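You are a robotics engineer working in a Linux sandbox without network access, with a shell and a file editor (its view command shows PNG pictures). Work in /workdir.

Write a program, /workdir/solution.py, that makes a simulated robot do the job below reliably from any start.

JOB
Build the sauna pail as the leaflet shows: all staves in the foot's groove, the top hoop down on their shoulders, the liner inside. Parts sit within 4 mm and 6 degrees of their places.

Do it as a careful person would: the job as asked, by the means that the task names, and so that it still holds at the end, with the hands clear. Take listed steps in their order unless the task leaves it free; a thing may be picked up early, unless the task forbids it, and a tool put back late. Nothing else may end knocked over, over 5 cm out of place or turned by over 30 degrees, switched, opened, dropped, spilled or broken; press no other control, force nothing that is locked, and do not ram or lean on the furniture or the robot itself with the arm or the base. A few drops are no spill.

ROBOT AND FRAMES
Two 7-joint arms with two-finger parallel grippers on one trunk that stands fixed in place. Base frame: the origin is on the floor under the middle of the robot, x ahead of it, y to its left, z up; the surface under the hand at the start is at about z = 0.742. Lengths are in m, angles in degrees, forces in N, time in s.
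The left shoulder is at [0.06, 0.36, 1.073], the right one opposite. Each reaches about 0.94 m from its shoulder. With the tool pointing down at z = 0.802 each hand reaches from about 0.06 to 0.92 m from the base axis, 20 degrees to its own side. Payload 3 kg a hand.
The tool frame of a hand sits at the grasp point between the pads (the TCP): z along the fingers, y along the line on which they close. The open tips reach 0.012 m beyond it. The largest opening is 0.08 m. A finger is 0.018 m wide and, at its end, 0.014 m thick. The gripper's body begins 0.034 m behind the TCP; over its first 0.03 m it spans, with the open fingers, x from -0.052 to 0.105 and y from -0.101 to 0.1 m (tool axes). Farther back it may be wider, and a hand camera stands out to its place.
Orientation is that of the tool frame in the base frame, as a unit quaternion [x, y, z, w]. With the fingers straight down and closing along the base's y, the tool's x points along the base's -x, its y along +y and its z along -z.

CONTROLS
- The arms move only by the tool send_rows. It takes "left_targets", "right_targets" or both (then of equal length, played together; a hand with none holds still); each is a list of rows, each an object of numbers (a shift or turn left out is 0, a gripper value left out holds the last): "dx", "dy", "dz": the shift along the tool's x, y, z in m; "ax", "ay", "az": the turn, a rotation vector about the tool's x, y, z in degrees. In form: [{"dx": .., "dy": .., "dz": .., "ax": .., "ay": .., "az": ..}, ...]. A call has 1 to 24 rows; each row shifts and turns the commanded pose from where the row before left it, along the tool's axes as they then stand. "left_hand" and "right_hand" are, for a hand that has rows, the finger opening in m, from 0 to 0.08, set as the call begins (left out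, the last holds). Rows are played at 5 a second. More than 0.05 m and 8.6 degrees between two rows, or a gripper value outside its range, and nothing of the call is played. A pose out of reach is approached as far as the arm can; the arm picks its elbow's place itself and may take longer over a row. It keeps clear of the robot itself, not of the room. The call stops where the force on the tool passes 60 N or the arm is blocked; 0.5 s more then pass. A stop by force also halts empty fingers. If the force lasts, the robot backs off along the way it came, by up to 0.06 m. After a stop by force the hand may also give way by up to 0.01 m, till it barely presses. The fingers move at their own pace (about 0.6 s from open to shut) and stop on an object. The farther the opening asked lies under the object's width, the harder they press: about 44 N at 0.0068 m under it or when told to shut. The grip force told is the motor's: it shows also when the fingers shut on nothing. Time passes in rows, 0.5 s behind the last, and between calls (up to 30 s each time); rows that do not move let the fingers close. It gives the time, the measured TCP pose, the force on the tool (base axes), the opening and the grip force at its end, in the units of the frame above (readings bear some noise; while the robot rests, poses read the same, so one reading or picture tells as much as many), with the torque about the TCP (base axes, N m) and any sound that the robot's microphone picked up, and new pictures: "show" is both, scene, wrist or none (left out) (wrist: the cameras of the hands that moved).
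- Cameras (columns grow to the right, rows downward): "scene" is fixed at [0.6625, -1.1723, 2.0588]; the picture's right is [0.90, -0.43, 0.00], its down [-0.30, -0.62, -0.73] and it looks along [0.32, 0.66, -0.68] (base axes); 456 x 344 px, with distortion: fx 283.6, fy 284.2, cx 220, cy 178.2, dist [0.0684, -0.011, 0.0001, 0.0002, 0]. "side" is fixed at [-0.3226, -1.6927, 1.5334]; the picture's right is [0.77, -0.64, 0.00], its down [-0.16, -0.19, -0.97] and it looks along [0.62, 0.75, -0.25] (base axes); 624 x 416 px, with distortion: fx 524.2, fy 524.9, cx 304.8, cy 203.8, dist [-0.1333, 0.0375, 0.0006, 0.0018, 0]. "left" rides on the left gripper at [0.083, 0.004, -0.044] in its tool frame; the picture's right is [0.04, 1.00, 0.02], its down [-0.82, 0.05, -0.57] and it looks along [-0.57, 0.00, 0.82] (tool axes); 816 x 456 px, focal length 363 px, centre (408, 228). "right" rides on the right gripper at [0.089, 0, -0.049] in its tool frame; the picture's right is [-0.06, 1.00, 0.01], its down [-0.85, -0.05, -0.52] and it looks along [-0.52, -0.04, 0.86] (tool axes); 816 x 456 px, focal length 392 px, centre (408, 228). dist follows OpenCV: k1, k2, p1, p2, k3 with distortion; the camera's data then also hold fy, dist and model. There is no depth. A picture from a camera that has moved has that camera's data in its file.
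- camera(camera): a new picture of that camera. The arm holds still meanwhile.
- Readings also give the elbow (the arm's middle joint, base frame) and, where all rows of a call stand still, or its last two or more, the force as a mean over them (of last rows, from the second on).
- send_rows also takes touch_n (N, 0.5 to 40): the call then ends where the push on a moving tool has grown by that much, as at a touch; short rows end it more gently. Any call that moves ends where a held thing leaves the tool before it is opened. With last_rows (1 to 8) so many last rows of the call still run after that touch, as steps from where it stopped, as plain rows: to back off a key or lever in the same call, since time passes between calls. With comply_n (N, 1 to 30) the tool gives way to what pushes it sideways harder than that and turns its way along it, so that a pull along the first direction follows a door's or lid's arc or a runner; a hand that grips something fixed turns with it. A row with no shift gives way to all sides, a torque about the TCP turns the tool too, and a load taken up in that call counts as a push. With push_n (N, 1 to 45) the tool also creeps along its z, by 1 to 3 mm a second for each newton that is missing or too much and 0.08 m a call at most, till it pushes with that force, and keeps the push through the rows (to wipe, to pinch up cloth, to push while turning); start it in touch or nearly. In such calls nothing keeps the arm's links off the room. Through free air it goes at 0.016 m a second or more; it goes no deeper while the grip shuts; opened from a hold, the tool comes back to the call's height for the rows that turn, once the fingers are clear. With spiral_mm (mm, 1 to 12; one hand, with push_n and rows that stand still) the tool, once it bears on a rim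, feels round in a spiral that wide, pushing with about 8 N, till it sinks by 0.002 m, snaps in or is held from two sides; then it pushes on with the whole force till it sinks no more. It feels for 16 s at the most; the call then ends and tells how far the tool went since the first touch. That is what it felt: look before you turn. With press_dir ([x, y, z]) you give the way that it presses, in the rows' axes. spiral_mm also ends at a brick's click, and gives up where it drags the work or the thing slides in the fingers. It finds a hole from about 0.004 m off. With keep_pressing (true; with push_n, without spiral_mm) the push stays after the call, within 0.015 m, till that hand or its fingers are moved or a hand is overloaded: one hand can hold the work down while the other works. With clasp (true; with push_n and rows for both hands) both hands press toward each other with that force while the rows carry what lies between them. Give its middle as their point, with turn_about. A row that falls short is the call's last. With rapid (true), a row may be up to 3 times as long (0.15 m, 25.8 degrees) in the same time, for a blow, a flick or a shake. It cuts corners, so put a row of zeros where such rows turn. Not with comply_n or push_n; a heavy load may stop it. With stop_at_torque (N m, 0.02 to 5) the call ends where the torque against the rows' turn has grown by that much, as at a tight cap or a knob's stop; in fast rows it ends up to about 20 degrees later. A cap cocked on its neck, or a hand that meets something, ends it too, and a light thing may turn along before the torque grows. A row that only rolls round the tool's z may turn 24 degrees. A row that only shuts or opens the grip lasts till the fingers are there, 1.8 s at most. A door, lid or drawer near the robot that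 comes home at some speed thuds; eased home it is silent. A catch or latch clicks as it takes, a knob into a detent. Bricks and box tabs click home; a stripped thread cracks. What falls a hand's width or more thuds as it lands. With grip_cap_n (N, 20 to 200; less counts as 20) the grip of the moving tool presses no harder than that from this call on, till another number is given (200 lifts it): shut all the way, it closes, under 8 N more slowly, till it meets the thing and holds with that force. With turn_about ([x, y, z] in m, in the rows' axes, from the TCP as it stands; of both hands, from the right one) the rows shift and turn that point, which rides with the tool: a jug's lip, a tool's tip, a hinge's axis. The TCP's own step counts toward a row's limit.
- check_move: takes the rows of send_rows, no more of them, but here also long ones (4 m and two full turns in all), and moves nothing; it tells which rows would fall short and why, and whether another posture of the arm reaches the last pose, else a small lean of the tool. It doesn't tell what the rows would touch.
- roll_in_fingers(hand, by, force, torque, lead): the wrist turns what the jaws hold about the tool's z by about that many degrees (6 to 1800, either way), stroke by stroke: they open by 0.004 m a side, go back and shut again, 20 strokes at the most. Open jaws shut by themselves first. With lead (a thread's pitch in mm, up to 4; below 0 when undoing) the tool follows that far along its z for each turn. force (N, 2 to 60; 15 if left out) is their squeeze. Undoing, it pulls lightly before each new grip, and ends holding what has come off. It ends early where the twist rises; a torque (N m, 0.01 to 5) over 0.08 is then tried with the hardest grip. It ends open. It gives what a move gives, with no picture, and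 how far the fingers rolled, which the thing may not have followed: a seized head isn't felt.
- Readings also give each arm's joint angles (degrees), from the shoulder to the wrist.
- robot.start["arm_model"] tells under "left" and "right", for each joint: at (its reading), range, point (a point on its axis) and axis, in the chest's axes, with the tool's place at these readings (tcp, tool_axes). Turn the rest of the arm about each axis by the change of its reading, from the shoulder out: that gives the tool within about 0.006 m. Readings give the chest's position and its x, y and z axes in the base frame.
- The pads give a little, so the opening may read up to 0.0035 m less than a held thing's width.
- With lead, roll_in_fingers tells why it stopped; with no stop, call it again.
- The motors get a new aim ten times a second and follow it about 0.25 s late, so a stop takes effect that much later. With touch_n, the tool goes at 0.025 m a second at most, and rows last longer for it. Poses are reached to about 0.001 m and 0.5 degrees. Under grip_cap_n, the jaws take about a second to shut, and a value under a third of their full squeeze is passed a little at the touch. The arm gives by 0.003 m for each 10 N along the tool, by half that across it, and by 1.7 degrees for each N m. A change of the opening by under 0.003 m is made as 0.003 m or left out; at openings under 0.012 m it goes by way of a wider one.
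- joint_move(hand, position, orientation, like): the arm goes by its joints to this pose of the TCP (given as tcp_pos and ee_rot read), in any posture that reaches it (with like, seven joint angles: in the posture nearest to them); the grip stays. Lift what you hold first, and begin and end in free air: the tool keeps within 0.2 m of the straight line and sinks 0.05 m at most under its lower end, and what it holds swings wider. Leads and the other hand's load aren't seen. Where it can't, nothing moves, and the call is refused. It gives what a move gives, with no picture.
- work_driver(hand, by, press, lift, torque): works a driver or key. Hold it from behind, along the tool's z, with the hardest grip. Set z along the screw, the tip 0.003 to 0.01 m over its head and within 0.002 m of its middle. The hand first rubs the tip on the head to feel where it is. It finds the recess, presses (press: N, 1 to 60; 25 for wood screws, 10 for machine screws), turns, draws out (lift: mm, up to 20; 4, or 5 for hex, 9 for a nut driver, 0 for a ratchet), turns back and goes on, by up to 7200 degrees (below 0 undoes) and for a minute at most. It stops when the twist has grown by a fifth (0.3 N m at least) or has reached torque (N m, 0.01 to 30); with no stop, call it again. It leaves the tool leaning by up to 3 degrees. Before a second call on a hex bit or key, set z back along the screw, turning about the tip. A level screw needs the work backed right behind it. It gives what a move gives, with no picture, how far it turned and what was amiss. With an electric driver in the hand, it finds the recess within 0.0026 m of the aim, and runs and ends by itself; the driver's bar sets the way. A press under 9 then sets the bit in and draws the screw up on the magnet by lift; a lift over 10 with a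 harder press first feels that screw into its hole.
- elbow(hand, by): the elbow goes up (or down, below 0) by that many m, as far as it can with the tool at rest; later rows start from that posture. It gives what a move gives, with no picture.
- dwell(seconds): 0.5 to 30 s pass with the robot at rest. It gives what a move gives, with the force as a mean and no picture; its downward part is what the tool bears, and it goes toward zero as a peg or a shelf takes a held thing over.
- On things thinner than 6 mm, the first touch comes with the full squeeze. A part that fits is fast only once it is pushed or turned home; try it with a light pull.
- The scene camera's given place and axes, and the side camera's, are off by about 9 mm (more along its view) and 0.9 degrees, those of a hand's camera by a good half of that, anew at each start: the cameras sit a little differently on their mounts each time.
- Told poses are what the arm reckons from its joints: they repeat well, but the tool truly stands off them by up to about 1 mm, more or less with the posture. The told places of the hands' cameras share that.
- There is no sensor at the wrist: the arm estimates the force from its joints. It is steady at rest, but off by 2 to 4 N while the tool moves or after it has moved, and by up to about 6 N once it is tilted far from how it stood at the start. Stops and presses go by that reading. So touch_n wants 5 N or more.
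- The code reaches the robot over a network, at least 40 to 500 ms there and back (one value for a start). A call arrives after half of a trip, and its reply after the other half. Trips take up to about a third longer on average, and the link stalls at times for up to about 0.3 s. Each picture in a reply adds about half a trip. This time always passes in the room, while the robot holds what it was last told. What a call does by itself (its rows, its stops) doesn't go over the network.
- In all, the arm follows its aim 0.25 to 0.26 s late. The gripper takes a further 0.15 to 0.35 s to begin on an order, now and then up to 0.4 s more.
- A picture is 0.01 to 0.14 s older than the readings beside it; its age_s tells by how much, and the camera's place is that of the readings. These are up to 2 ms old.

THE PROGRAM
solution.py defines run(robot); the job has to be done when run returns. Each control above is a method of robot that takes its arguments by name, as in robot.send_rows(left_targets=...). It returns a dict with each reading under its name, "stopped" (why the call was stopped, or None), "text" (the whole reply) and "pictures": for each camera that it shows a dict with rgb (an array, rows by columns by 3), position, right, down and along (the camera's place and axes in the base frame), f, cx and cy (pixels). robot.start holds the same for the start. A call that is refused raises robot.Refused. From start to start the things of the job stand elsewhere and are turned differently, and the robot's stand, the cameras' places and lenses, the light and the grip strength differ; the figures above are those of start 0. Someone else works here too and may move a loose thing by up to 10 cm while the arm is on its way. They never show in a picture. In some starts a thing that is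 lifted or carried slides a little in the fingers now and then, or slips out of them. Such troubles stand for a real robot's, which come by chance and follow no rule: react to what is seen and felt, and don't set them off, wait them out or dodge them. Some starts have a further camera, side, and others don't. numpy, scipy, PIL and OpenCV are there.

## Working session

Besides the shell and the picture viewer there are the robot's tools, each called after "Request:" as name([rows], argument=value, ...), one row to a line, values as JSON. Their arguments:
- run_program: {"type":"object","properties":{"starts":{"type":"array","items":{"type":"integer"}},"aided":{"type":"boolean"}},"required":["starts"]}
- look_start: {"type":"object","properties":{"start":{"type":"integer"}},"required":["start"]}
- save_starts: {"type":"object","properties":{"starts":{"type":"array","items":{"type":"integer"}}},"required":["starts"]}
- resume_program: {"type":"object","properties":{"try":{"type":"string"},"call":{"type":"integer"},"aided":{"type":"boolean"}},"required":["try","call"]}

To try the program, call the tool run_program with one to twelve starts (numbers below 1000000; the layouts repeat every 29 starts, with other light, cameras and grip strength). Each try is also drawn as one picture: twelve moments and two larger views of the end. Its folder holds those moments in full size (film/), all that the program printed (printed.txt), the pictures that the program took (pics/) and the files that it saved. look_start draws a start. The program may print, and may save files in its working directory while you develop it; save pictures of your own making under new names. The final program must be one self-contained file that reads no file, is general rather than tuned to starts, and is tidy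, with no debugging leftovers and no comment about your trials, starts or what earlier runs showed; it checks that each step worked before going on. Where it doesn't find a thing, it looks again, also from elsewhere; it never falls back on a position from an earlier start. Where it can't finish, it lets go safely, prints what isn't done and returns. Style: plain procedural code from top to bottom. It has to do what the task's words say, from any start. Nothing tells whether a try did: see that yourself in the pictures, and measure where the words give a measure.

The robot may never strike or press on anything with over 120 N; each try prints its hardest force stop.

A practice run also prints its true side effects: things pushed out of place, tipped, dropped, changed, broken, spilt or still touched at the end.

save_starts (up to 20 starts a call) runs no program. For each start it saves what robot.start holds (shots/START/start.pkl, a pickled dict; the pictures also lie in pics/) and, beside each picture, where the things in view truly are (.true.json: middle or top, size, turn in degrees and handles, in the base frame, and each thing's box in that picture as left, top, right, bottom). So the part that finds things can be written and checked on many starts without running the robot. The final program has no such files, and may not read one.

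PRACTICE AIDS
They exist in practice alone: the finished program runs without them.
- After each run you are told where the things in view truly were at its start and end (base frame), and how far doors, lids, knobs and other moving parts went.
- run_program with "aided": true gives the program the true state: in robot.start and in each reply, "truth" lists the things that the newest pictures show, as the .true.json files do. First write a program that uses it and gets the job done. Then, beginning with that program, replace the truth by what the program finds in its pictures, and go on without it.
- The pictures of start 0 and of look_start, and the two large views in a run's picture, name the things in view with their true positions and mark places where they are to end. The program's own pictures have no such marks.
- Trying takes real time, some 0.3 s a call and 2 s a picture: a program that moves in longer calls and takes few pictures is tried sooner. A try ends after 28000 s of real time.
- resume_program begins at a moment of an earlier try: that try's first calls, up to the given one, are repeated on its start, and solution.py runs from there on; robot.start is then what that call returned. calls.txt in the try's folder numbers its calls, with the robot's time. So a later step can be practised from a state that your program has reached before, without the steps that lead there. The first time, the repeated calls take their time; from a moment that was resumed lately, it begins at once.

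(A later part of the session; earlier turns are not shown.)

```bash
cd /workdir && ls && cat mk.sh && wc -l dev/*.py && cat dev/p1.py dev/p2.py
```

```text
dev
ed.py
lib.py
m.png
mk.sh
mon.py
pics
rp.py
runs
shots
solution.py
start0
t1.py
t10.py
t11.py
t12.py
t13.py
t14.py
t15.py
t16.py
t17.py
t2.py
t3.py
t4.py
t5.py
t6.py
t7.py
t8.py
t9.py
tr.py
ut.py
z.png
cd /workdir; cat dev/p1.py dev/p2.py dev/p3.py dev/p4.py dev/p45.py dev/p5.py dev/p6.py dev/p7.py $(ls dev/p8.py dev/p9.py 2>/dev/null) dev/z.py $1 > solution.py; python3 -c "import solution"
   53 dev/ba.py
   50 dev/explore1.py
   76 dev/explore2.py
    9 dev/g1.py
   34 dev/g2.py
  180 dev/p1.py
  120 dev/p2.py
   66 dev/p3.py
  129 dev/p4.py
  248 dev/p45.py
  175 dev/p5.py
  113 dev/p6.py
  164 dev/p7.py
   28 dev/rect.py
   29 dev/x1.py
  117 dev/x2.py
   79 dev/x3.py
   14 dev/x4.py
   46 dev/z.py
 1730 total
"""Build the staved sauna pail: handle stave, seven staves, top hoop, liner."""
import cv2
import numpy as np
from scipy.spatial import ConvexHull, cKDTree
from scipy.spatial.transform import Rotation

MM = 0.001
HANDS = ("right", "left")
SIDE = {"left": 1.0, "right": -1.0}
BENCH_HEIGHT = 0.742
TRAVEL_HEIGHT = 0.225
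UP = np.array([0.0, 0.0, 1.0])
inv = np.linalg.inv
norm = np.linalg.norm


# ---------------------------------------------------------------- poses (4 x 4 matrices)

def frame(rotation, place):
    pose = np.eye(4)
    pose[:3, :3] = rotation
    pose[:3, 3] = place
    return pose


def shift(x, y, z):
    return frame(np.eye(3), (x, y, z))


def turn(axis, degrees):
    i, j = {"x": (1, 2), "y": (2, 0), "z": (0, 1)}[axis]
    pose = np.eye(4)
    pose[i, i] = pose[j, j] = np.cos(np.radians(degrees))
    pose[j, i] = np.sin(np.radians(degrees))
    pose[i, j] = -pose[j, i]
    return pose


def raised(pose, height):
    return shift(0, 0, height) @ pose


def apply(pose, points):
    return np.asarray(points) @ pose[:3, :3].T + pose[:3, 3]


def from_vector(vector):
    return frame(Rotation.from_rotvec(vector[3:]).as_matrix(), vector[:3])


def to_vector(pose):
    return np.r_[pose[:3, 3], Rotation.from_matrix(pose[:3, :3]).as_rotvec()]


def difference(first, second):
    """Distance in m and angle in degrees between two poses."""
    vector = to_vector(inv(first) @ second)
    return norm(vector[:3]), np.degrees(norm(vector[3:]))


def tilt_of(pose):
    return np.degrees(np.arccos(np.clip(pose[2, 2], -1, 1)))


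def unit(vectors):
    return vectors / np.maximum(norm(vectors, axis=-1, keepdims=True), 1e-12)


# ---------------------------------------------------------------- the arms

def shoulder(hand):
    return np.array([0.06, 0.36 * SIDE[hand], 1.073])


def tool_pose(place, heading, lean=(0.0, 0.0)):
    """Fingers down, turned by heading (0: camera toward the robot), then leaned about a level axis."""
    leaned = from_vector(np.r_[place, np.radians(lean), 0.0])
    return leaned @ turn("z", heading) @ turn("y", 180)


def tool_numbers(hand, pose):
    """The inverse of tool_pose, with the heading on the branch that the wrist can reach."""
    axis = np.cross(-UP, pose[:3, 2])
    lean = unit(axis) * np.arctan2(norm(axis), -pose[2, 2])
    level = Rotation.from_rotvec(-lean).as_matrix() @ pose[:3, :3]
    out = pose[:3, 3] - shoulder(hand)
    middle = np.degrees(np.arctan2(out[1], out[0])) + 45
    heading = np.degrees(np.arctan2(-level[1, 0], -level[0, 0]))
    return np.r_[pose[:3, 3], middle + (heading - middle + 180) % 360 - 180, np.degrees(lean[:2])]


def spare_reach(hand, pose):
    """What is left at this pose of the arm's length (m) and of the wrist's roll (degrees)."""
    along = pose[:3, 2]
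    flange = pose[:3, 3] - 0.2073 * along - shoulder(hand)
    wrist = flange - 0.088 * unit(flange - (flange @ along) * along)
    length = norm(wrist)
    bend = np.arccos(np.clip((length ** 2 + 0.3928 ** 2 - 0.3266 ** 2) / (2 * length * 0.3928), -1, 1)) + 0.21
    forearm = np.cos(bend) * wrist / length - np.sin(bend) * UP
    outward = unit(forearm - (forearm @ along) * along)
    roll = np.degrees(np.arctan2(outward @ pose[:3, 1], -outward @ pose[:3, 0]))
    return 0.7194 - norm(flange - 0.088 * outward), 164 - abs((roll + 225) % 360 - 180)


def note_reply(job, reply):
    """Keep the readings; each tool's pose is corrected by the arm's error as its camera last measured it."""
    job["reply"] = reply
    for hand in HANDS:
        rotation = Rotation.from_quat(reply[hand + "_ee_rot"]).as_matrix()
        job["tool"][hand] = job["error"][hand] @ frame(rotation, reply[hand + "_tcp_pos"])


def between(hand, start, goals, step, degrees):
    """Poses along straight legs through the goals, at most a step and so many degrees apart."""
    poses = []
    here = tool_numbers(hand, start)
    for goal in goals:
        there = tool_numbers(hand, goal)
        change = there - here
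        count = int(max(1, np.ceil(norm(change[:3]) / step), np.ceil((abs(change[3]) + norm(change[4:])) / degrees)))
        for numbers in np.linspace(here, there, count + 1)[1:]:
            poses.append(tool_pose(numbers[:3], numbers[3], numbers[4:]))
        here = there
    return poses


def as_rows(start, poses):
    rows = []
    for before, after in zip([start] + poses, poses):
        vector = to_vector(inv(before) @ after)
        values = np.r_[vector[:3], np.degrees(vector[3:])]
        rows.append(dict(zip(("dx", "dy", "dz", "ax", "ay", "az"), map(float, values))))
    return rows


def move(job, hand, goals, step=0.04, degrees=8.0, opening=None, touch=None, loaded=False):
    """Play straight legs through the goals. False if the arm was stopped or fell short.

    Rows count from the commanded pose, which is not told. It is kept in job["aim"] and drawn
    toward the measured pose, except where the hand may be loaded and so stands off it.
    """
    start = job["aim"][hand]
    rows = as_rows(start, between(hand, start, goals, step, degrees))
    options = {} if touch is None else {"touch_n": touch}
    if opening is not None:
        options[hand + "_hand"] = float(np.clip(opening, 0, 0.08))
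    for first in range(0, len(rows), 24):
        note_reply(job, job["robot"].send_rows(**{hand + "_targets": rows[first:first + 24]}, **options))
        if job["reply"]["stopped"]:
            job["aim"][hand] = job["tool"][hand]
            return False
    lag = to_vector(inv(goals[-1]) @ job["tool"][hand])
    arrived = norm(lag[:3]) < (0.012 if loaded else 0.005) and norm(lag[3:]) < 0.05
    share = 0.0 if loaded and arrived else 0.3 if norm(lag[:3]) < 0.0013 and arrived else 1.0
    job["aim"][hand] = goals[-1] @ from_vector(share * lag)
    return arrived


def set_fingers(job, hand, opening):
    reply = job["robot"].send_rows(**{hand + "_targets": [{"dz": 0.0}], hand + "_hand": float(np.clip(opening, 0, 0.08))})
    note_reply(job, reply)
    return reply[hand + "_gripper_width"]


def within_reach(hand, pose, height):
    """This pose at the given height, drawn toward the shoulder and rolled back as far as needed."""
    numbers = tool_numbers(hand, pose)
    numbers[2] = height
    for _ in range(200):
        pose = tool_pose(numbers[:3], numbers[3], numbers[4:])
        length, roll = spare_reach(hand, pose)
        out = (numbers[:3] - shoulder(hand))[:2]
        if length < 0.008:
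            numbers[:2] -= 0.003 * unit(out)
        elif roll < 0:
            numbers[3] += 2 * np.sign(np.degrees(np.arctan2(out[1], out[0])) + 45 - numbers[3])
        else:
            break
    return pose


# ---------------------------------------------------------------- shapes of the kit
# Sizes are in mm for a kit of scale 1; the scale of the kit at hand is measured by the cameras.
# Each part's origin is the middle of its underside. A stave's shoulder faces its -y.

def rectangle_ring(outer_half, inner_half, outer_y, inner_y, z):
    return [(-outer_half, outer_y, z), (outer_half, outer_y, z), (inner_half, inner_y, z), (-inner_half, inner_y, z)]


def stave_ring(outer_y, inner_y, z):
    return rectangle_ring(27.15 - 0.414 * outer_y, 27.15 - 0.414 * inner_y, outer_y, inner_y, z)


def regular_ring(apothem, z, sides=8):
    angles = (np.arange(sides) + 0.5) * 2 * np.pi / sides
    radius = apothem / np.cos(np.pi / sides)
    return np.c_[radius * np.cos(angles), radius * np.sin(angles), np.full(sides, z)]


def block(x, y, half_x, half_y, bottom, top):
    return np.array([rectangle_ring(half_x, half_x, -half_y, half_y, z) for z in (bottom, top)]) + (x, y, 0)


def wall_pieces(rings):
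    rings = np.array(rings)
    return [rings[:, [i - 1, i]] for i in range(rings.shape[1])]


def loft_edges(rings, closed=False, spacing=4.0):
    """Points on the edges of the skin over these rings: place, direction and both faces' normals."""
    rings = np.array(rings, float)
    above, beside = np.roll(rings, -1, 0), np.roll(rings, -1, 1)
    normals = unit(np.cross(beside - rings, above - rings))
    edges = []
    for level, i in np.ndindex(rings.shape[:2]):
        top = level == len(rings) - 1 and not closed
        lower = normals[level - 1, i] if level or closed else -UP
        edges.append((rings[level, i], beside[level, i], lower, UP if top else normals[level, i]))
        if not top:
            edges.append((rings[level, i], above[level, i], normals[level, i - 1], normals[level, i]))
    samples = []
    for start, end, first, second in edges:
        count = int(round(norm(end - start) / spacing - 0.25))
        for part in (np.arange(count) + 0.5) / max(count, 1):
            samples.append([(start + part * (end - start)) * MM, unit(end - start), first, second])
    return samples


def make_shape(edges, pieces):
    """Edge points, the planes of the convex pieces, and a cloud of points on the surface."""
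    planes, cloud, corners = [], [], []
    for piece in pieces:
        hull = ConvexHull(np.reshape(piece, (-1, 3)) * MM)
        planes.append(np.unique(hull.equations.round(6), axis=0))
        corners.append(hull.points[hull.vertices])
        for a, b, c in hull.points[hull.simplices]:
            count = int(max(norm(b - a), norm(c - a), norm(c - b)) / (3 * MM)) + 1
            i, j = np.triu_indices(count + 1)
            cloud.append(a + np.outer(i, b - a) / count + np.outer(count - j, c - a) / count)
    cloud = np.vstack(cloud)
    cloud = cloud[np.unique((cloud / (4 * MM)).round(), axis=0, return_index=True)[1]]
    planes = np.array([np.resize(piece, (max(map(len, planes)), 4)) for piece in planes])
    middle = (cloud.min(0) + cloud.max(0)) / 2
    return {"edges": np.array(edges), "planes": planes, "corners": corners, "cloud": np.vstack([cloud] + corners),
            "middle": middle, "radius": norm(np.vstack(corners) - middle, axis=1).max()}


def make_shapes():
    stave = [stave_ring(*ring) for ring in ((-4.9, 4.9, 1.5), (-4.9, 4.9, 82.8), (-2.5, 4.9, 82.8),
                                            (-2.5, 4.9, 100), (0.4, 4.8, 105.6))]
    grip = [rectangle_ring(half, half, -2.0, 4.1, z)
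            for half, z in ((14.2, 103), (14.2, 128), (18.2, 158), (16.5, 167), (9, 171.3))]
    band = [regular_ring(*point) for point in ((74.6, 0), (74.6, 29), (73, 29), (71.8, 26), (71.8, 4))]
    disc = [regular_ring(*point) for point in ((61.6, 4), (61.6, 24.7), (59.7, 27))]
    hoop = [regular_ring(*point) for point in ((72.4, 0), (72.4, 17.2), (70.4, 17.2), (70.4, 0))]
    liner = [regular_ring(*point, 48) for point in ((52.3, 0), (56.5, 12), (59.4, 102), (56.5, 102), (54, 12))]
    rails = [block(x, y + side, 21.5, 3, 0, 16) for x in (-140, 140) for y in (-115, -51, 13, 77) for side in (-8.5, 8.5)]
    pad = [(y, 9.9, (0, 1, 0)) for y in np.arange(43, 49, 0.5)] + [(49.1, z, UP) for z in np.arange(-2, 9, 0.8)]
    nest = [block(79 * side, 0, 4, 19, 0, 10) for side in (-1, 1)] + [block(0, 79 * side, 19, 4, 0, 10) for side in (-1, 1)]
    return {
        "pads": make_shape([[(9 * MM, side * y * MM, z * MM), along, (1, 0, 0), (0, 0, 1)] for side in (-1, 1) for y, z, along in pad],
                           [block(0, 45 * side, 8, 3, 0, 8) for side in (-1, 1)]),
        "grip": make_shape(loft_edges(grip), [grip[:2], grip[1:]]),
        "stave": make_shape(loft_edges(stave), [stave[:2], stave[2:]]),
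        "handle": make_shape(loft_edges(stave) + loft_edges(grip), [stave[:2], stave[2:], grip[:2], grip[1:]]),
        "foot": make_shape(loft_edges(band + disc, spacing=6), wall_pieces(band) + [disc]),
        "hoop": make_shape(loft_edges(hoop, closed=True, spacing=6), wall_pieces(hoop)),
        "liner": make_shape(loft_edges(liner, spacing=6), [np.array(liner)[:3, ::2]]),
        "rails": make_shape([], rails + nest),
    }


SHAPES = make_shapes()
GROOVE_RADIUS, GROOVE_FLOOR, FOOT_TOP, DISC_TOP = 66.8, 4.0, 29.0, 27.0
SHOULDER, STAVE_TOP, HANDLE_TOP = 83.0, 106.0, 172.0
HOOP_RADIUS, HOOP_TOP, LINER_RADIUS, LINER_TOP = 71.4, 17.2, 57.7, 102.0


def kit_shift(job, x, y, z):
    return shift(*(job["scale"] * MM * np.array([x, y, z])))


def cloud_of(job, thing):
    return apply(thing["pose"], job["scale"] * SHAPES[thing["kind"]]["cloud"])


def gripper_boxes(job, hand, opening):
    """Lower and upper corners, in the tool frame, of the fingers (the first six), the body and the camera."""
    half = opening / 2 / MM
    boxes = []
    for wide, near, far, back, front in ((9, 0, 14, -5, 12), (10, 5, 20, -15, -5), (11, 8, 27, -34, -15)):
        boxes.append([(-wide, half + near, back), (wide, half + far, front)])
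        boxes.append([(-wide, -half - far, back), (wide, -half - near, front)])
    mount = job["mount"][hand]["pose"]
    camera = mount[:3, 3] / MM - 16 * mount[:3, 2]
    boxes += [[(-22, -101, -44), (22, 101, -34)], [(-32, -104, -130), (32, 104, -44)],
              [(-52, -45, -84), (-30, 45, -44)], [(-50, -50, -200), (50, 50, -105)],
              [camera - (18, 15, 18), camera + (18, 15, 18)], [(30, -10, -95), (camera[0], 10, camera[2] + 5)]]
    return np.array(boxes) * MM
```

```bash
cd /workdir && cat dev/p3.py dev/p4.py
```

```text
# ---------------------------------------------------------------- pictures

def make_view(job, camera, picture):
    """A picture with its lens data. For a hand's camera, the view's pose is that of the tool."""
    axes = np.array([picture["right"], picture["down"], picture["along"]], float).T
    told = frame(Rotation.from_matrix(axes).as_matrix(), picture["position"])
    image = cv2.GaussianBlur((np.asarray(picture["rgb"], np.float32) / 255 + 0.02) ** 0.7, (0, 0), 0.7)
    smooth = cv2.GaussianBlur(image, (0, 0), 1.0)
    green = (smooth[..., 1] - smooth[..., 0]) / (smooth[..., 1] + smooth[..., 0] + 0.1)
    view = {"camera": camera, "pose": told, "image": image, "green": np.clip((green - 0.02) / 0.04, 0, 1),
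            "focal": np.array([picture["f"], picture.get("fy", picture["f"])]),
            "centre": np.array([picture["cx"], picture["cy"]]) - 0.5, "dist": picture.get("dist")}
    if camera in HANDS:
        first = inv(job["tool"][camera]) @ told
        mount = job["mount"].setdefault(camera, {"told": first, "pose": first})
        view["told"] = told @ inv(mount["told"])
        view["pose"] = job["error"][camera] @ view["told"]
        view["tools"] = dict(job["tool"])
        view["openings"] = {hand: job["reply"][hand + "_gripper_width"] for hand in HANDS}
    return view


def eye_of(job, view):
    return view["pose"] @ job["mount"][view["camera"]]["pose"] if view["camera"] in HANDS else view["pose"]


def project(job, view, points, border=3):
    """Pixels of points in the base frame, and which of them are in the picture."""
    local = apply(inv(eye_of(job, view)), points)
    flat = local[..., :2] / np.maximum(local[..., 2:], 0.01)
    if view["dist"] is not None:
        square = np.minimum((flat ** 2).sum(-1, keepdims=True), 2.0)
        flat = flat * (1 + view["dist"][0] * square + view["dist"][1] * square ** 2)
    pixels = flat * view["focal"] + view["centre"]
    last = np.array(view["image"].shape[1::-1]) - 1
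    return pixels, (local[..., 2] > 0.02) & ((pixels >= border) & (pixels <= last - border)).all(-1)


def look_up(layer, pixels, *channels):
    columns = np.clip(pixels[..., 0] + 0.5, 0, layer.shape[1] - 1).astype(int)
    return layer[(np.clip(pixels[..., 1] + 0.5, 0, layer.shape[0] - 1).astype(int), columns, *channels)]


def find_board(job, views):
    """A rough pose of the foot from the green work board, or None."""
    xs, ys = np.arange(0.2, 1.4, 0.005), np.arange(-1.1, 1.1, 0.005)
    points = np.stack(np.broadcast_arrays(xs[:, None], ys[None, :], BENCH_HEIGHT + 0.012), -1)
    green, seen = np.zeros(points.shape[:2]), np.zeros(points.shape[:2])
    for view in views:
        pixels, inside = project(job, view, points)
        green += inside * look_up(view["green"], pixels)
        seen += inside
    green = (green / np.maximum(seen, 1)).astype(np.float32)
    ahead, left = np.mgrid[-55:56, -95:96] * 0.005
    best, pose = 0.15, None
    for yaw in np.arange(-30, 30.1, 1.5):
        depth, width = np.abs(np.tensordot(turn("z", -yaw)[:2, :2], [ahead, left], 1))
        board = (depth < 0.135) & (width < 0.366)
        around = (depth < 0.185) & (width < 0.416) & ~board
        match = cv2.filter2D(green, -1, board / board.sum() - around / around.sum(), borderType=cv2.BORDER_CONSTANT)
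        if match.max() > best:
            best = match.max()
            pose = shift(*points[np.unravel_index(match.argmax(), match.shape)]) @ turn("z", yaw - 90) @ shift(0, 0.019, 0)
    return pose



# ---------------------------------------------------------------- fitting shapes to pictures

def crosses(planes, points, eye):
    """Which lines from the points to the eye pass through one of these convex pieces."""
    near = np.tensordot(points, planes[..., :3], (1, 2)) + planes[..., 3] + 0.2 * MM
    far = planes[..., :3] @ eye + planes[..., 3] + 0.2 * MM
    part = near / np.where(near == far, 1e-9, near - far)
    enter = np.where(near > 0, np.where(far < 0, part, 2.0), 0.0).max(-1)
    leave = np.where(far > 0, part, 1.0).min(-1)
    return (enter < np.minimum(leave, 1.0)).any(-1)


def hidden(job, view, points, things):
    """Which points lie behind one of the things, the camera's own fingers or the other hand."""
    eye = eye_of(job, view)[:3, 3]
    covered = np.zeros(len(points), bool)
    for hand, opening in view["openings"].items():
        tool = view["pose"] if hand == view["camera"] else view["tools"][hand]
        boxes = gripper_boxes(job, hand, opening)[:6 if hand == view["camera"] else None]
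        boxes = boxes + np.array([[-2, -0.5, -1], [2, 0.5, 1.5]]) * MM
        planes = np.array([np.c_[np.r_[-np.eye(3), np.eye(3)], np.r_[low, -high]] for low, high in boxes])
        covered |= crosses(planes, apply(inv(tool), points), apply(inv(tool), eye))
    rays = unit(points - eye)
    for thing in things:
        shape = SHAPES[thing["kind"]]
        middle = apply(thing["pose"], job["scale"] * shape["middle"])
        close = ~covered & (norm(np.cross(rays, middle - eye), axis=1) < job["scale"] * shape["radius"])
        if close.any():
            local = apply(inv(thing["pose"]), np.vstack([points[close], eye])) / job["scale"]
            covered[close] = crosses(shape["planes"], local[:-1], local[-1])
    return covered


def edges_in_view(job, view, thing, things):
    """The thing's edge points that this view shows, and which of them are on its outline."""
    edges = SHAPES[thing["kind"]]["edges"]
    sight = unit(apply(inv(thing["pose"]), eye_of(job, view)[:3, 3]) - job["scale"] * edges[:, 0])
    first, second = (sight * edges[:, 2]).sum(1), (sight * edges[:, 3]).sum(1)
    outline = first * second < 0
    crease = (np.minimum(first, second) > 0.1) & ((edges[:, 2] * edges[:, 3]).sum(1) < 0.92)
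    points = apply(thing["pose"], job["scale"] * edges[:, 0])
    shown = (outline | crease) & project(job, view, points)[1]
    if shown.any():
        shown[shown] = ~hidden(job, view, points[shown], things)
    return edges[shown], outline[shown]


def nearest_edges(job, view, thing, edges, reach):
    """For each edge point the picture's edge within reach (pixels): its place, normal and strength (0 to 1)."""
    points = apply(thing["pose"], job["scale"] * edges[:, 0])
    pixels = project(job, view, points)[0]
    along = unit(project(job, view, points + MM * edges[:, 1] @ thing["pose"][:3, :3].T)[0] - pixels)
    across = along[:, ::-1] * (1, -1)
    offsets = np.arange(-np.ceil(reach) - 2, np.ceil(reach) + 2.1, 1.0 if reach > 4 else 0.5)
    profile = 0
    for aside in (-1.5, 0, 1.5):
        spots = (pixels + aside * along)[:, None] + offsets[:, None] * across[:, None]
        profile = profile + cv2.remap(view["image"], spots.astype(np.float32), None, cv2.INTER_CUBIC,
                                      borderMode=cv2.BORDER_REPLICATE) / 3
    pitch = offsets[1] - offsets[0]
    slope = norm(profile[:, 2:] - profile[:, :-2], axis=2) / (2 * pitch)
    before, here, after = slope[:, :-2], slope[:, 1:-1], slope[:, 2:]
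    places = offsets[2:-2] + 0.5 * pitch * np.clip((after - before) / np.maximum(2 * here - before - after, 1e-9), -1, 1)
    strength = np.where((here > before) & (here >= after), here ** 2 / (here ** 2 + 0.015 ** 2), 0.0)
    best = np.arange(len(edges)), (strength * here ** 0.3 * np.exp(-1.5 * (places / reach) ** 2)).argmax(1)
    return pixels + places[best][:, None] * across, across, strength[best] * (abs(places[best]) < reach)


def leeway(item, millimetres, degrees, pivot=np.eye(4), about=None):
    """How far a fit may take the pose of a thing, view or camera from a prior one, in the axes of a pivot on it."""
    spread = np.r_[np.broadcast_to(millimetres, 3) * MM, np.radians(np.broadcast_to(degrees, 3))]
    return {"item": item, "spread": spread, "pivot": pivot, "prior": item["pose"] if about is None else about}


def fit(job, views, things, leeways, reaches, scenery=(), scale_spread=1e-6):
    """Move what has leeway until the things' edges lie on the pictures' edges, searching within shrinking reaches."""
    size = 6 * len(leeways) + 1
    first_scale = job["scale"]
    for reach in reaches:
        matches = []
        for view in views:
            for thing in things:
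                edges, outline = edges_in_view(job, view, thing, [*things, *scenery])
                edges, outline = (edges[outline], outline[outline]) if reach > 4 else (edges, outline)
                if len(edges) > 2:
                    found, across, strength = nearest_edges(job, view, thing, edges, reach)
                    matches.append((view, thing, edges[:, 0], found, across, strength * np.where(outline, 1.0, 0.5)))
        for width in (0.6 * reach, 0.4 * reach, 0.3 * reach):
            stiffness = np.r_[np.ravel([way["spread"] for way in leeways]), scale_spread] ** -2.0
            offsets = [to_vector(inv(way["prior"] @ way["pivot"]) @ way["item"]["pose"] @ way["pivot"]) for way in leeways]
            normal, pull = np.diag(stiffness), -stiffness * np.r_[np.ravel(offsets), job["scale"] - first_scale]
            for view, thing, model, found, across, strength in matches:
                eye = eye_of(job, view)
                points = apply(thing["pose"], job["scale"] * model)
                local = apply(inv(eye), points)
                miss = ((found - project(job, view, points)[0]) * across).sum(1)
                rate = across * view["focal"] / local[:, 2:]
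                rate = np.c_[rate, -(rate * local[:, :2]).sum(1) / local[:, 2]] @ eye[:3, :3].T
                rows = np.zeros((len(miss), size))
                rows[:, -1] = (rate @ thing["pose"][:3, :3] * model).sum(1)
                for index, way in enumerate(leeways):
                    for item, pose, sign in ((thing, thing["pose"], 1), (view, view["pose"], -1), (job["mount"][view["camera"]], eye, -1)):
                        if way["item"] is item:
                            axes = pose @ way["pivot"]
                            push = sign * rate @ axes[:3, :3]
                            rows[:, 6 * index:6 * index + 6] = np.c_[push, np.cross(apply(inv(axes), points), push)]
                weights = strength / (1 + (miss / width) ** 2) ** 2 / (1.0 + 0.3 * reach) ** 2
                normal += rows.T @ (rows * weights[:, None])
                pull += rows.T @ (weights * miss)
            step = np.linalg.solve(normal, pull)
            job["scale"] += step[-1]
            for way, change in zip(leeways, step[:-1].reshape(-1, 6)):
                way["item"]["pose"] = way["item"]["pose"] @ way["pivot"] @ from_vector(change) @ inv(way["pivot"])


def support(job, views, thing, scenery=()):
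    """The share of the thing's visible edges that the pictures confirm, and how many points were tried."""
    confirmed = tried = 0.0
    for view in views:
        edges, outline = edges_in_view(job, view, thing, [thing, *scenery])
        if len(edges):
            found, _, strength = nearest_edges(job, view, thing, edges, 2)
            miss = norm(found - project(job, view, apply(thing["pose"], job["scale"] * edges[:, 0]))[0], axis=1)
            weights = np.where(outline, 1.0, 0.5)
            confirmed += weights @ (strength * np.exp(-0.5 * (miss / 0.8) ** 2))
            tried += weights.sum()
    return confirmed / (tried + 5), tried
```

```bash
cd /workdir && cat dev/p45.py dev/p5.py
```

```text
# ---------------------------------------------------------------- finding things

def edge_distances(view):
    """For eight directions, the distance in pixels to the picture's nearest edge of about that direction."""
    if "distances" not in view:
        dx, dy = (cv2.Sobel(view["image"], -1, *order) * 1250 for order in ((1, 0), (0, 1)))
        thin = cv2.Canny(dx.astype(np.int16), dy.astype(np.int16), 100, 220, L2gradient=True) > 0
        double = np.arctan2(-2 * (dx * dy).sum(2), (dy * dy - dx * dx).sum(2))
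        layers = [cv2.distanceTransform((~thin | (np.cos(double - i * np.pi / 4) < 0.8)).astype(np.uint8), cv2.DIST_L2, 3)
                  for i in range(8)]
        view["distances"] = np.minimum(np.stack(layers, -1) + 0.5, 255).astype(np.uint8)
    return view["distances"]


def some_of(items, count):
    return items[np.random.default_rng(0).permutation(len(items))[:count]]


def placed(poses, points, weight=1.0):
    """The points (or, with weight 0, directions) in each of many poses."""
    return points @ poses[:, :3, :3].transpose(0, 2, 1) + weight * poses[:, None, :3, 3]


def exact(pose):
    return from_vector(to_vector(pose.astype(float)))


def pixels_and_directions(job, view, points, along):
    pixels, inside = project(job, view, points)
    run = project(job, view, points + MM * along)[0] - pixels
    return pixels, np.round(np.arctan2(run[:, 1], run[:, 0]) * 8 / np.pi).astype(int) % 8, inside


def likeness(job, views, kind, poses, tolerance, shown=None):
    """A quick score from 0 to 1 for many poses of a shape: are there edges near its outline, or near the shown edges?"""
    hits, tried = np.zeros(len(poses)), np.zeros(len(poses))
    for view, edges in zip(views, shown or [some_of(SHAPES[kind]["edges"], 300 if kind == "liner" else 90)] * len(views)):
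        eye = eye_of(job, view)[:3, 3]
        for first in range(0, len(poses), 2000):
            batch = poses[first:first + 2000]
            sight = (eye - batch[:, None, :3, 3]) @ batch[:, :3, :3] - job["scale"] * edges[:, 0]
            outline = np.einsum("ijk,jk->ij", sight, edges[:, 2]) * np.einsum("ijk,jk->ij", sight, edges[:, 3]) < 0
            used = outline | (shown is not None)
            points, along = placed(batch, job["scale"] * edges[:, 0])[used], placed(batch, edges[:, 1], 0.0)[used]
            pixels, direction, inside = pixels_and_directions(job, view, points, along)
            miss = look_up(edge_distances(view), pixels, direction) * norm(points - eye, axis=1) / view["focal"][0]
            owner = first + np.nonzero(used)[0]
            hits += np.bincount(owner, inside / (1 + (miss / tolerance) ** 2), len(poses))
            tried += np.bincount(owner, inside, len(poses))
    return hits / (tried + 20)


def covers_green(job, views, kind, poses):
    """Those of the poses in which the shape would not stand where the views see the bare board."""
    shape = SHAPES[kind]
    cloud = shape["cloud"][shape["cloud"][:, 2] > 0.05] if kind == "liner" else shape["cloud"]
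    inner = shape["middle"] + (some_of(cloud, 16) - shape["middle"]) * (0.8, 0.3, 0.8)
    green = np.zeros(len(poses))
    for view in views if kind != "hoop" else ():
        pixels, inside = project(job, view, placed(poses, job["scale"] * inner))
        green = green + (inside * look_up(view["green"], pixels)).mean(1)
        keep = green < 0.15 + 0.04 * len(views)
        poses, green = poses[keep], green[keep]
    return poses


def pose_grid(origin, half_x, half_y, pitch, attitudes):
    """Each attitude at each point of a level grid (mm) around the origin."""
    xs, ys = (np.arange(-(half // pitch), half // pitch + 1) * pitch * MM for half in (half_x, half_y))
    places = np.array([origin @ shift(x, y, 0) for x in xs for y in ys], np.float32)
    return (places[:, None] @ np.array(attitudes, np.float32)).reshape(-1, 4, 4)


def best_poses(job, views, kind, poses, tolerance, count):
    """The most likely of the poses, no two of them at the same place."""
    poses = covers_green(job, views, kind, poses)
    scores = likeness(job, views, kind, poses, tolerance)
    middles = placed(poses, SHAPES[kind]["middle"][None])[:, 0]
    best = []
    while len(best) < count and scores.max(initial=0) > 0.2:
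        index = scores.argmax()
        best.append(exact(poses[index]))
        scores[norm(middles - middles[index], axis=1) < 4 * tolerance] = 0
    return best


def view_leeways(views):
    return [leeway(view, 0.8, 0.12, about=view["told"]) for view in views]


def slide_over(job, view, thing, span=50):
    """Slide and zoom the thing's edges over one picture: the best score, and the view's pose that it stands for."""
    edges = edges_in_view(job, view, thing, [thing])[0]
    points = apply(thing["pose"], job["scale"] * edges[:, 0])
    pixels, directions = pixels_and_directions(job, view, points, edges[:, 1] @ thing["pose"][:3, :3].T)[:2]
    middle = apply(inv(eye_of(job, view)), points.mean(0))
    centre = project(job, view, points.mean(0))[0]
    layers = 1 / (1 + (edge_distances(view).transpose(2, 0, 1) / np.float32(1.7)) ** 2)
    layers = np.pad(layers, ((0, 0), (2 * span, 2 * span), (2 * span, 2 * span)), constant_values=0.25)
    best = (0.0, view["pose"])
    for zoom in np.arange(0.87, 1.15, 0.012):
        corners = np.round(centre + zoom * (pixels - centre)).astype(int) + span
        corners = np.clip(corners, 0, np.array(layers.shape[:0:-1]) - 2 * span)
        scores = sum(layers[d, y:y + 2 * span, x:x + 2 * span] for (x, y), d in zip(corners, directions)) / len(pixels)
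        if scores.max() > best[0]:
            pixel = centre + np.array(np.unravel_index(scores.argmax(), scores.shape))[::-1] - span
            seen = np.r_[(pixel - view["centre"]) / view["focal"], 1.0] * middle[2] / zoom
            best = (scores.max(), shift(*eye_of(job, view)[:3, :3] @ (middle - seen)) @ view["pose"])
    return best


def find_foot(job, views):
    """Find the foot near its place on the board, and with it the kit's scale and how the cameras sit."""
    poses = pose_grid(job["board"], 60, 60, 5, [raised(turn("z", yaw), -0.003) for yaw in (-4, -2, 0, 2, 4)])
    foot = {"kind": "foot", "pose": exact(poses[likeness(job, views, "foot", poses, 5 * MM).argmax()])}
    clear = []
    for hand in HANDS:
        whole = [view for view in views if view["camera"] == hand and project(job, view, cloud_of(job, foot))[1].mean() > 0.7]
        slides = [slide_over(job, view, foot) for view in whole]
        enough = max([0.35] + [0.8 * score for score, _ in slides])
        clear += [{**view, "pose": pose} for view, (score, pose) in zip(whole, slides) if score > enough]
    ways = [leeway(foot, 20, (0.02, 0.02, 5))]
    fit(job, clear, [foot], ways + [leeway(view, 3, 0.3) for view in clear], (4, 3, 2))
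    ways += [leeway(mount, (4, 4, 7), 0.6, about=mount["told"]) for mount in job["mount"].values()]
    fit(job, clear, [foot], ways + view_leeways(clear), (3, 3, 2), scale_spread=0.03)
    log('foot',np.array([support(job, clear, foot)[0],support(job, views, foot)[0]]),[vec(inv(m['told'])@m['pose']) for m in job['mount'].values()])
    for hand in HANDS:
        align_with_pads(job, [view for view in views if view["camera"] == hand], [view for view in clear if view["camera"] == hand])
    ways = ways[:1] + mount_leeways(job)
    fit(job, clear, [foot], ways + view_leeways(clear), (3, 2), scale_spread=0.03)
    fit(job, views, [foot], ways + view_leeways(views), (4, 3, 2), scale_spread=0.03)
    log('foot',np.array([support(job, clear, foot)[0],support(job, views, foot)[0]]),[vec(inv(m['told'])@m['pose']) for m in job['mount'].values()])
    return foot if support(job, views, foot)[0] > STILL_THERE else None


def align_with_pads(job, views, fitted):
    """Shift a camera on its mount until it sees the open pads where they are, leaving the fitted views' eyes in place.

    In the mean of several pictures only the fingers stay sharp.
    """
    mean = {**views[0], "image": np.mean([view["image"] for view in views], 0), "openings": {}}
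    mount, pads = job["mount"][mean["camera"]], {"kind": "pads", "pose": mean["pose"]}
    before = mount["pose"]
    fit({**job, "scale": 1.0}, [mean], [pads], [leeway(mount, 2, 0.01)], (14, 8, 4, 2))
    log('pads',vec(mount['pose']@inv(before))[:3],support({**job, "scale": 1.0}, [mean], pads))
    if support({**job, "scale": 1.0}, [mean], pads)[0] < FOUND:
        mount["pose"] = before
    for view in fitted:
        view["pose"] = view["pose"] @ before @ inv(mount["pose"])


def mount_leeways(job):
    """The cameras may still turn about the fingertips."""
    return [leeway(mount, 0.2, 0.5, inv(mount["pose"]) @ shift(0.009, 0, 0.01)) for mount in job["mount"].values()]


def best_nearby(job, views, shown, pose, spread, pivot, tolerance):
    """Of random poses around this one, the one in which the shown edges match the pictures best."""
    changes = spread * job["random"].normal(size=(400, 6)) * np.linspace(0, 1, 400)[:, None] ** 0.3
    moves = np.tile(np.eye(4), (len(changes), 1, 1))
    moves[:, :3, :3], moves[:, :3, 3] = Rotation.from_rotvec(changes[:, 3:]).as_matrix(), changes[:, :3]
    poses = pose @ pivot @ moves @ inv(pivot)
    return poses[np.argmax(likeness(job, views, None, poses, tolerance, shown) - 0.001 * ((changes / spread) ** 2).sum(1))]


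def track(job, views, thing, millimetres, degrees, pivot=np.eye(4)):
    """Find a thing that may be off its pose by about so much, and give its support.

    A fit from where it is thought to be competes with one after a shrinking random search.
    """
    scenery = others(job, thing)
    rover = dict(thing)
    way = leeway(rover, millimetres, degrees, pivot)
    for share, tolerance in SEARCH_ROUNDS:
        shown = [some_of(edges_in_view(job, view, rover, [rover, *scenery])[0], 100) for view in views]
        rover["pose"] = best_nearby(job, views, shown, rover["pose"], share * way["spread"], pivot, tolerance)
    fit(job, views, [rover], [way], (4, 3, 2), scenery)
    fit(job, views, [thing], [leeway(thing, millimetres, degrees, pivot)], (6, 4, 3, 2), scenery)
    stayed, roved = (support(job, views, trial, scenery)[0] for trial in (thing, rover))
    if roved < stayed + 0.04:
        return stayed
    thing["pose"] = rover["pose"]
    return roved


def register(job, view, things):
    """Bring a view roughly into line with the things, whose places are known."""
    edges = []
    for thing in things:
        turned = edges_in_view(job, view, thing, others(job, None))[0] @ thing["pose"][:3, :3].T
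        turned[:, 0] += thing["pose"][:3, 3] / job["scale"]
        edges.append(turned)
    shown, drift = [some_of(np.concatenate(edges), 250)], np.eye(4)
    for share, tolerance in SEARCH_ROUNDS:
        drift = best_nearby(job, [view], shown, drift, share * leeway(view, 1, 0.15)["spread"], view["pose"], 0.6 * tolerance)
    view["pose"] = inv(drift) @ view["pose"]


def others(job, thing):
    return [other for other in [job["rails"], *job["things"]] if other is not thing]


def overlaps(job, thing):
    """Whether the thing would share its room with a known one."""
    tree = cKDTree(np.vstack([cloud_of(job, other) for other in job["things"] if other is not thing]))
    return np.isfinite(tree.query(cloud_of(job, thing), distance_upper_bound=3 * MM)[0]).mean() > 0.15


def missing(job, kind):
    """How many parts of a kind are not located; the handle stave counts among the staves."""
    return KIT[kind] - sum(thing["kind"].replace("handle", "stave") == kind for thing in job["things"])


def admit(job, views, part):
    """Take a newly found part into the scene, telling the handle stave from the others by its top."""
    if part["kind"] == "stave" and not any(thing["kind"] == "handle" for thing in job["things"]):
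        if missing(job, "stave") == 1 or support(job, views, {**part, "kind": "grip"}, job["things"])[0] > 0.35:
            part["kind"] = "handle"
    job["things"].append(part)


def find_standing(job, views, kind, origin, half_x, half_y):
    """Search the board around the origin for the missing parts of a kind that stand upright."""
    pitch, yaws, levels = {"stave": (4, np.arange(0, 180, 10), [0]), "hoop": (6, np.arange(0, 45, 7.5), [-9, 0]),
                           "liner": (6, [0], [-11, 0])}[kind]
    poses = pose_grid(origin, half_x, half_y, pitch, [raised(turn("z", yaw), z * MM) for yaw in yaws for z in levels])
    for pose in best_poses(job, views, kind, poses, 0.6 * pitch * MM, 3 * missing(job, kind) + 12):
        if not missing(job, kind) or overlaps(job, {"kind": kind, "pose": pose}):
            continue
        trials = [{"kind": kind, "pose": pose @ turn("z", facing)} for facing in ((0, 180) if kind == "stave" else (0,))]
        room = ((2.5, 2.5, 0.4), (0.15, 0.1, 4)) if kind == "stave" else (3, 3)
        scores = [track(job, views, trial, *room) for trial in trials]
        log('cand',kind,vec(inv(job['board'])@pose)[[0,1,5]],np.array(scores))
        if max(scores) > FOUND and not overlaps(job, trials[np.argmax(scores)]):
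            admit(job, views, trials[np.argmax(scores)])


def refine_scene(job, views):
    """Fit all that is found, the kit's scale and the cameras' mounts to the views together."""
    ways = [leeway(thing, 2, (2, 2, 2) if thing["kind"] in ("hoop", "liner") else (0.05, 0.05, 2)) for thing in job["things"]]
    fit(job, views, job["things"], ways + mount_leeways(job) + view_leeways(views), (4, 4, 3, 2, 2), [job["rails"]], 0.02)
    job["board"] = job["rails"]["pose"] = job["foot"]["pose"]

SEARCH_ROUNDS = ((1.5, 2.5 * MM), (1.0, 2 * MM), (0.6, 1.5 * MM), (0.35, 1 * MM), (0.2, 0.8 * MM))
KIT = {"stave": 8, "hoop": 1, "liner": 1}
FOUND, STILL_THERE = 0.5, 0.35

# ---------------------------------------------------------------- looking around

def board_heading(job):
    return np.degrees(np.arctan2(job["board"][1, 1], job["board"][0, 1]))


def travel(job, hand, goal, opening=None):
    """Take the empty hand to the goal, over the top of everything on the board."""
    here = job["aim"][hand]
    height = job["board"][2, 3] + TRAVEL_HEIGHT
    if here[2, 3] < height - 0.003:
        move(job, hand, [within_reach(hand, here, height)])
    legs = [within_reach(hand, goal, height), goal] if goal[2, 3] < height - 0.003 else [goal]
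    return move(job, hand, legs, opening=opening) or move(job, hand, legs, opening=opening)


def park(job, hand):
    """Take the hand aside, to where its camera watches the foot."""
    place = np.array([0.45, job["board"][1, 3] + 0.42 * SIDE[hand], job["board"][2, 3] + 0.28])
    toward = unit((job["board"][:3, 3] - place)[:2])
    travel(job, hand, tool_pose(place, np.degrees(np.arctan2(toward[1], toward[0]))) @ turn("y", -25), opening=0.08)
    job["parked"].add(hand)


def take_turn(job, hand):
    """Only one hand is over the board at a time."""
    for other in set(HANDS) - {hand} - job["parked"]:
        park(job, other)
    job["parked"].discard(hand)
    raise_elbow(job, hand)


def raise_elbow(job, hand):
    """The elbow drifts sideways over many moves; bring it back over the arm while the hand is high and empty."""
    joints = np.array(job["reply"][hand + "_joint angles"])
    if abs(joints[2]) < 35:
        return
    move(job, hand, [within_reach(hand, job["aim"][hand], job["board"][2, 3] + TRAVEL_HEIGHT + 0.06)])
    joints = np.array(job["reply"][hand + "_joint angles"])
    joints[0], joints[2] = joints[0] + joints[2] * np.cos(np.radians(joints[1])), 0.0
    try:
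        note_reply(job, job["robot"].joint_move(hand=hand, position=list(job["reply"][hand + "_tcp_pos"]),
                                                orientation=list(job["reply"][hand + "_ee_rot"]), like=joints.tolist()))
    except job["robot"].Refused as refusal:
        log('REFUSED',refusal)
        return
    log('elbow',joints,job['reply'][hand+'_joint angles'],job['reply']['text'][-100:])
    settle(job)
    job["aim"][hand] = job["tool"][hand]


def settle(job):
    note_reply(job, job["robot"].dwell(seconds=0.5))


def snap(job, hand):
    return make_view(job, hand, job["robot"].camera(camera=hand)["pictures"][hand])


def look_at(job, hand, target, heading, slant=30, height=0.0):
    """A view of the target from a heading on the board, with the line of sight at a slant from plumb."""
    mount = job["mount"][hand]["pose"]
    lean = np.clip(slant - np.degrees(np.arccos(mount[2, 2])), -20, 20)
    pose = tool_pose((0, 0, 0), board_heading(job) + heading) @ turn("y", -lean)
    height += job["board"][2, 3] + TRAVEL_HEIGHT
    eye = raised(pose, height) @ mount
    place = target - eye[:3, 3] - eye[:3, 2] * (target[2] - eye[2, 3]) / eye[2, 2]
    take_turn(job, hand)
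    travel(job, hand, within_reach(hand, shift(*place) @ pose, height), opening=0.08)
    settle(job)
    return snap(job, hand)


def survey(job, hand):
    """Views of the foot and of this hand's half of the board, varied enough to calibrate its camera."""
    views = []
    for out, depth, heading, slant, height in ((140, -20, -75, 22, 0.0), (60, -10, -35, 42, 0.02), (130, -10, 0, 25, 0.07),
                                               (300, -10, 0, 35, 0.0), (260, -20, 50, 18, 0.05), (110, -20, 90, 45, 0.0)):
        target = apply(job["board"], np.array([-SIDE[hand] * out, depth, 50]) * MM)
        views.append(look_at(job, hand, target, -SIDE[hand] * heading, slant, height))
    return views



def find_kit(job, start_views):
    """Find the board, then the foot and the loose parts. False if there is no foot to build on."""
    job["board"] = find_board(job, start_views)
    if job["board"] is None:
        return False
    views = [view for hand in HANDS for view in survey(job, hand)]
    job["foot"] = find_foot(job, views)
    if job["foot"] is None:
        return False
    job["things"], job["rails"] = [job["foot"]], {"kind": "rails", "pose": job["foot"]["pose"]}
    for kind in ("stave", "hoop", "liner", "stave"):
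        if missing(job, kind):
            find_standing(job, views, kind, job["foot"]["pose"] @ shift(0, -0.019, 0), 300 if kind == "stave" else 480, 190)
            refine_scene(job, views)
    return True


def nearest_hand(place):
    return min(HANDS, key=lambda hand: norm(place - shoulder(hand)))


def look_around(job, place, height=0.04):
    hand = nearest_hand(place)
    views = [look_at(job, hand, place, heading, slant, height) for heading, slant in ((-65, 30), (0, 18), (65, 30))]
    return line_up(job, views)


def line_up(job, views, without=None):
    """Fit the views to the known things but one, following the foot's play in its nest, and note each arm's error."""
    foot, loose = job["foot"], loose_parts(job)
    fitted = [thing for thing in job["things"] if not any(thing is other for other in [foot, without, *loose])]
    copies = [dict(part) for part in fitted]
    things = [foot, *copies, *(part for part in loose if part is not without)]
    ways = [leeway(view, 1, 0.15) for view in views] + [leeway(part, 0.5, 0.7) for part in copies]
    ways.append(leeway(foot, (0.4, 0.4, 0.01), (0.01, 0.01, 0.3)))
    for view in views:
        register(job, view, things)
    fit(job, views, things, ways, (4, 3, 2), [job["rails"]] + [thing for thing in job["things"] if thing is without])
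    for part in fitted:
        part["pose"] = foot["pose"] @ inv(ways[-1]["prior"]) @ part["pose"]
    for view in views:
        hand, error = view["camera"], view["pose"] @ inv(view["told"])
        for poses in (job["tool"], job["aim"]):
            poses[hand] = error @ inv(job["error"][hand]) @ poses[hand]
        job["error"][hand] = error
    log('views',*[np.r_[(v['pose']-v['told'])[:3,3]*1e3,vec(v['pose']@inv(v['told']))[3:],support(job,[v],job['foot'],others(job,job['foot']))] for v in views[:2]],vec(inv(job['board'])@foot['pose'])[[0,1,5]])
    return views


def observe(job, hands, without=None):
    settle(job)
    return line_up(job, [snap(job, hand) for hand in hands], without)


def find_lost(job):
    """Look for the parts that are not where they were, first around the last known place. True once all are located."""
    places = [job["lost at"]] if "lost at" in job else []
    places += [apply(job["board"], (x, -0.02, 0)) for x in (-0.12, 0.12, -0.36, 0.36)]
    for place in places:
        if not any(missing(job, kind) for kind in KIT):
            break
        origin = job["board"] @ shift(*apply(inv(job["board"]), place) * (1, 1, 0))
        views = look_around(job, raised(origin, 0.04)[:3, 3])
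        for kind in KIT:
            if missing(job, kind):
                find_standing(job, views, kind, origin, 170, 170)
    return not any(missing(job, kind) for kind in KIT)


def lose(job, part):
    log('LOST',part['kind'],vec(inv(job['board'])@part['pose']))
    job["lost at"] = part["pose"][:3, 3]
    job["things"] = [thing for thing in job["things"] if thing is not part]


def all_in_place(job, views):
    """Check the loose parts that these views show; one that is no longer there is given up as lost."""
    gone = []
    o=[]
    for part in loose_parts(job):
        trial, scenery = dict(part), others(job, part)
        fit(job, views, [trial], [leeway(trial, 0.5, 0.2)], (4, 3, 2), scenery)
        quality, tried = support(job, views, trial, scenery)
        if tried>5: o.append(f"{part['kind'][:2]} {quality:.2f}/{tried:.0f}/{difference(trial['pose'], part['pose'])[0]*1e3:.1f}")
        if tried > 40 and quality < STILL_THERE:
            gone.append(part)
    log('check',*o)
    for part in gone:
        lose(job, part)
    return not gone
```

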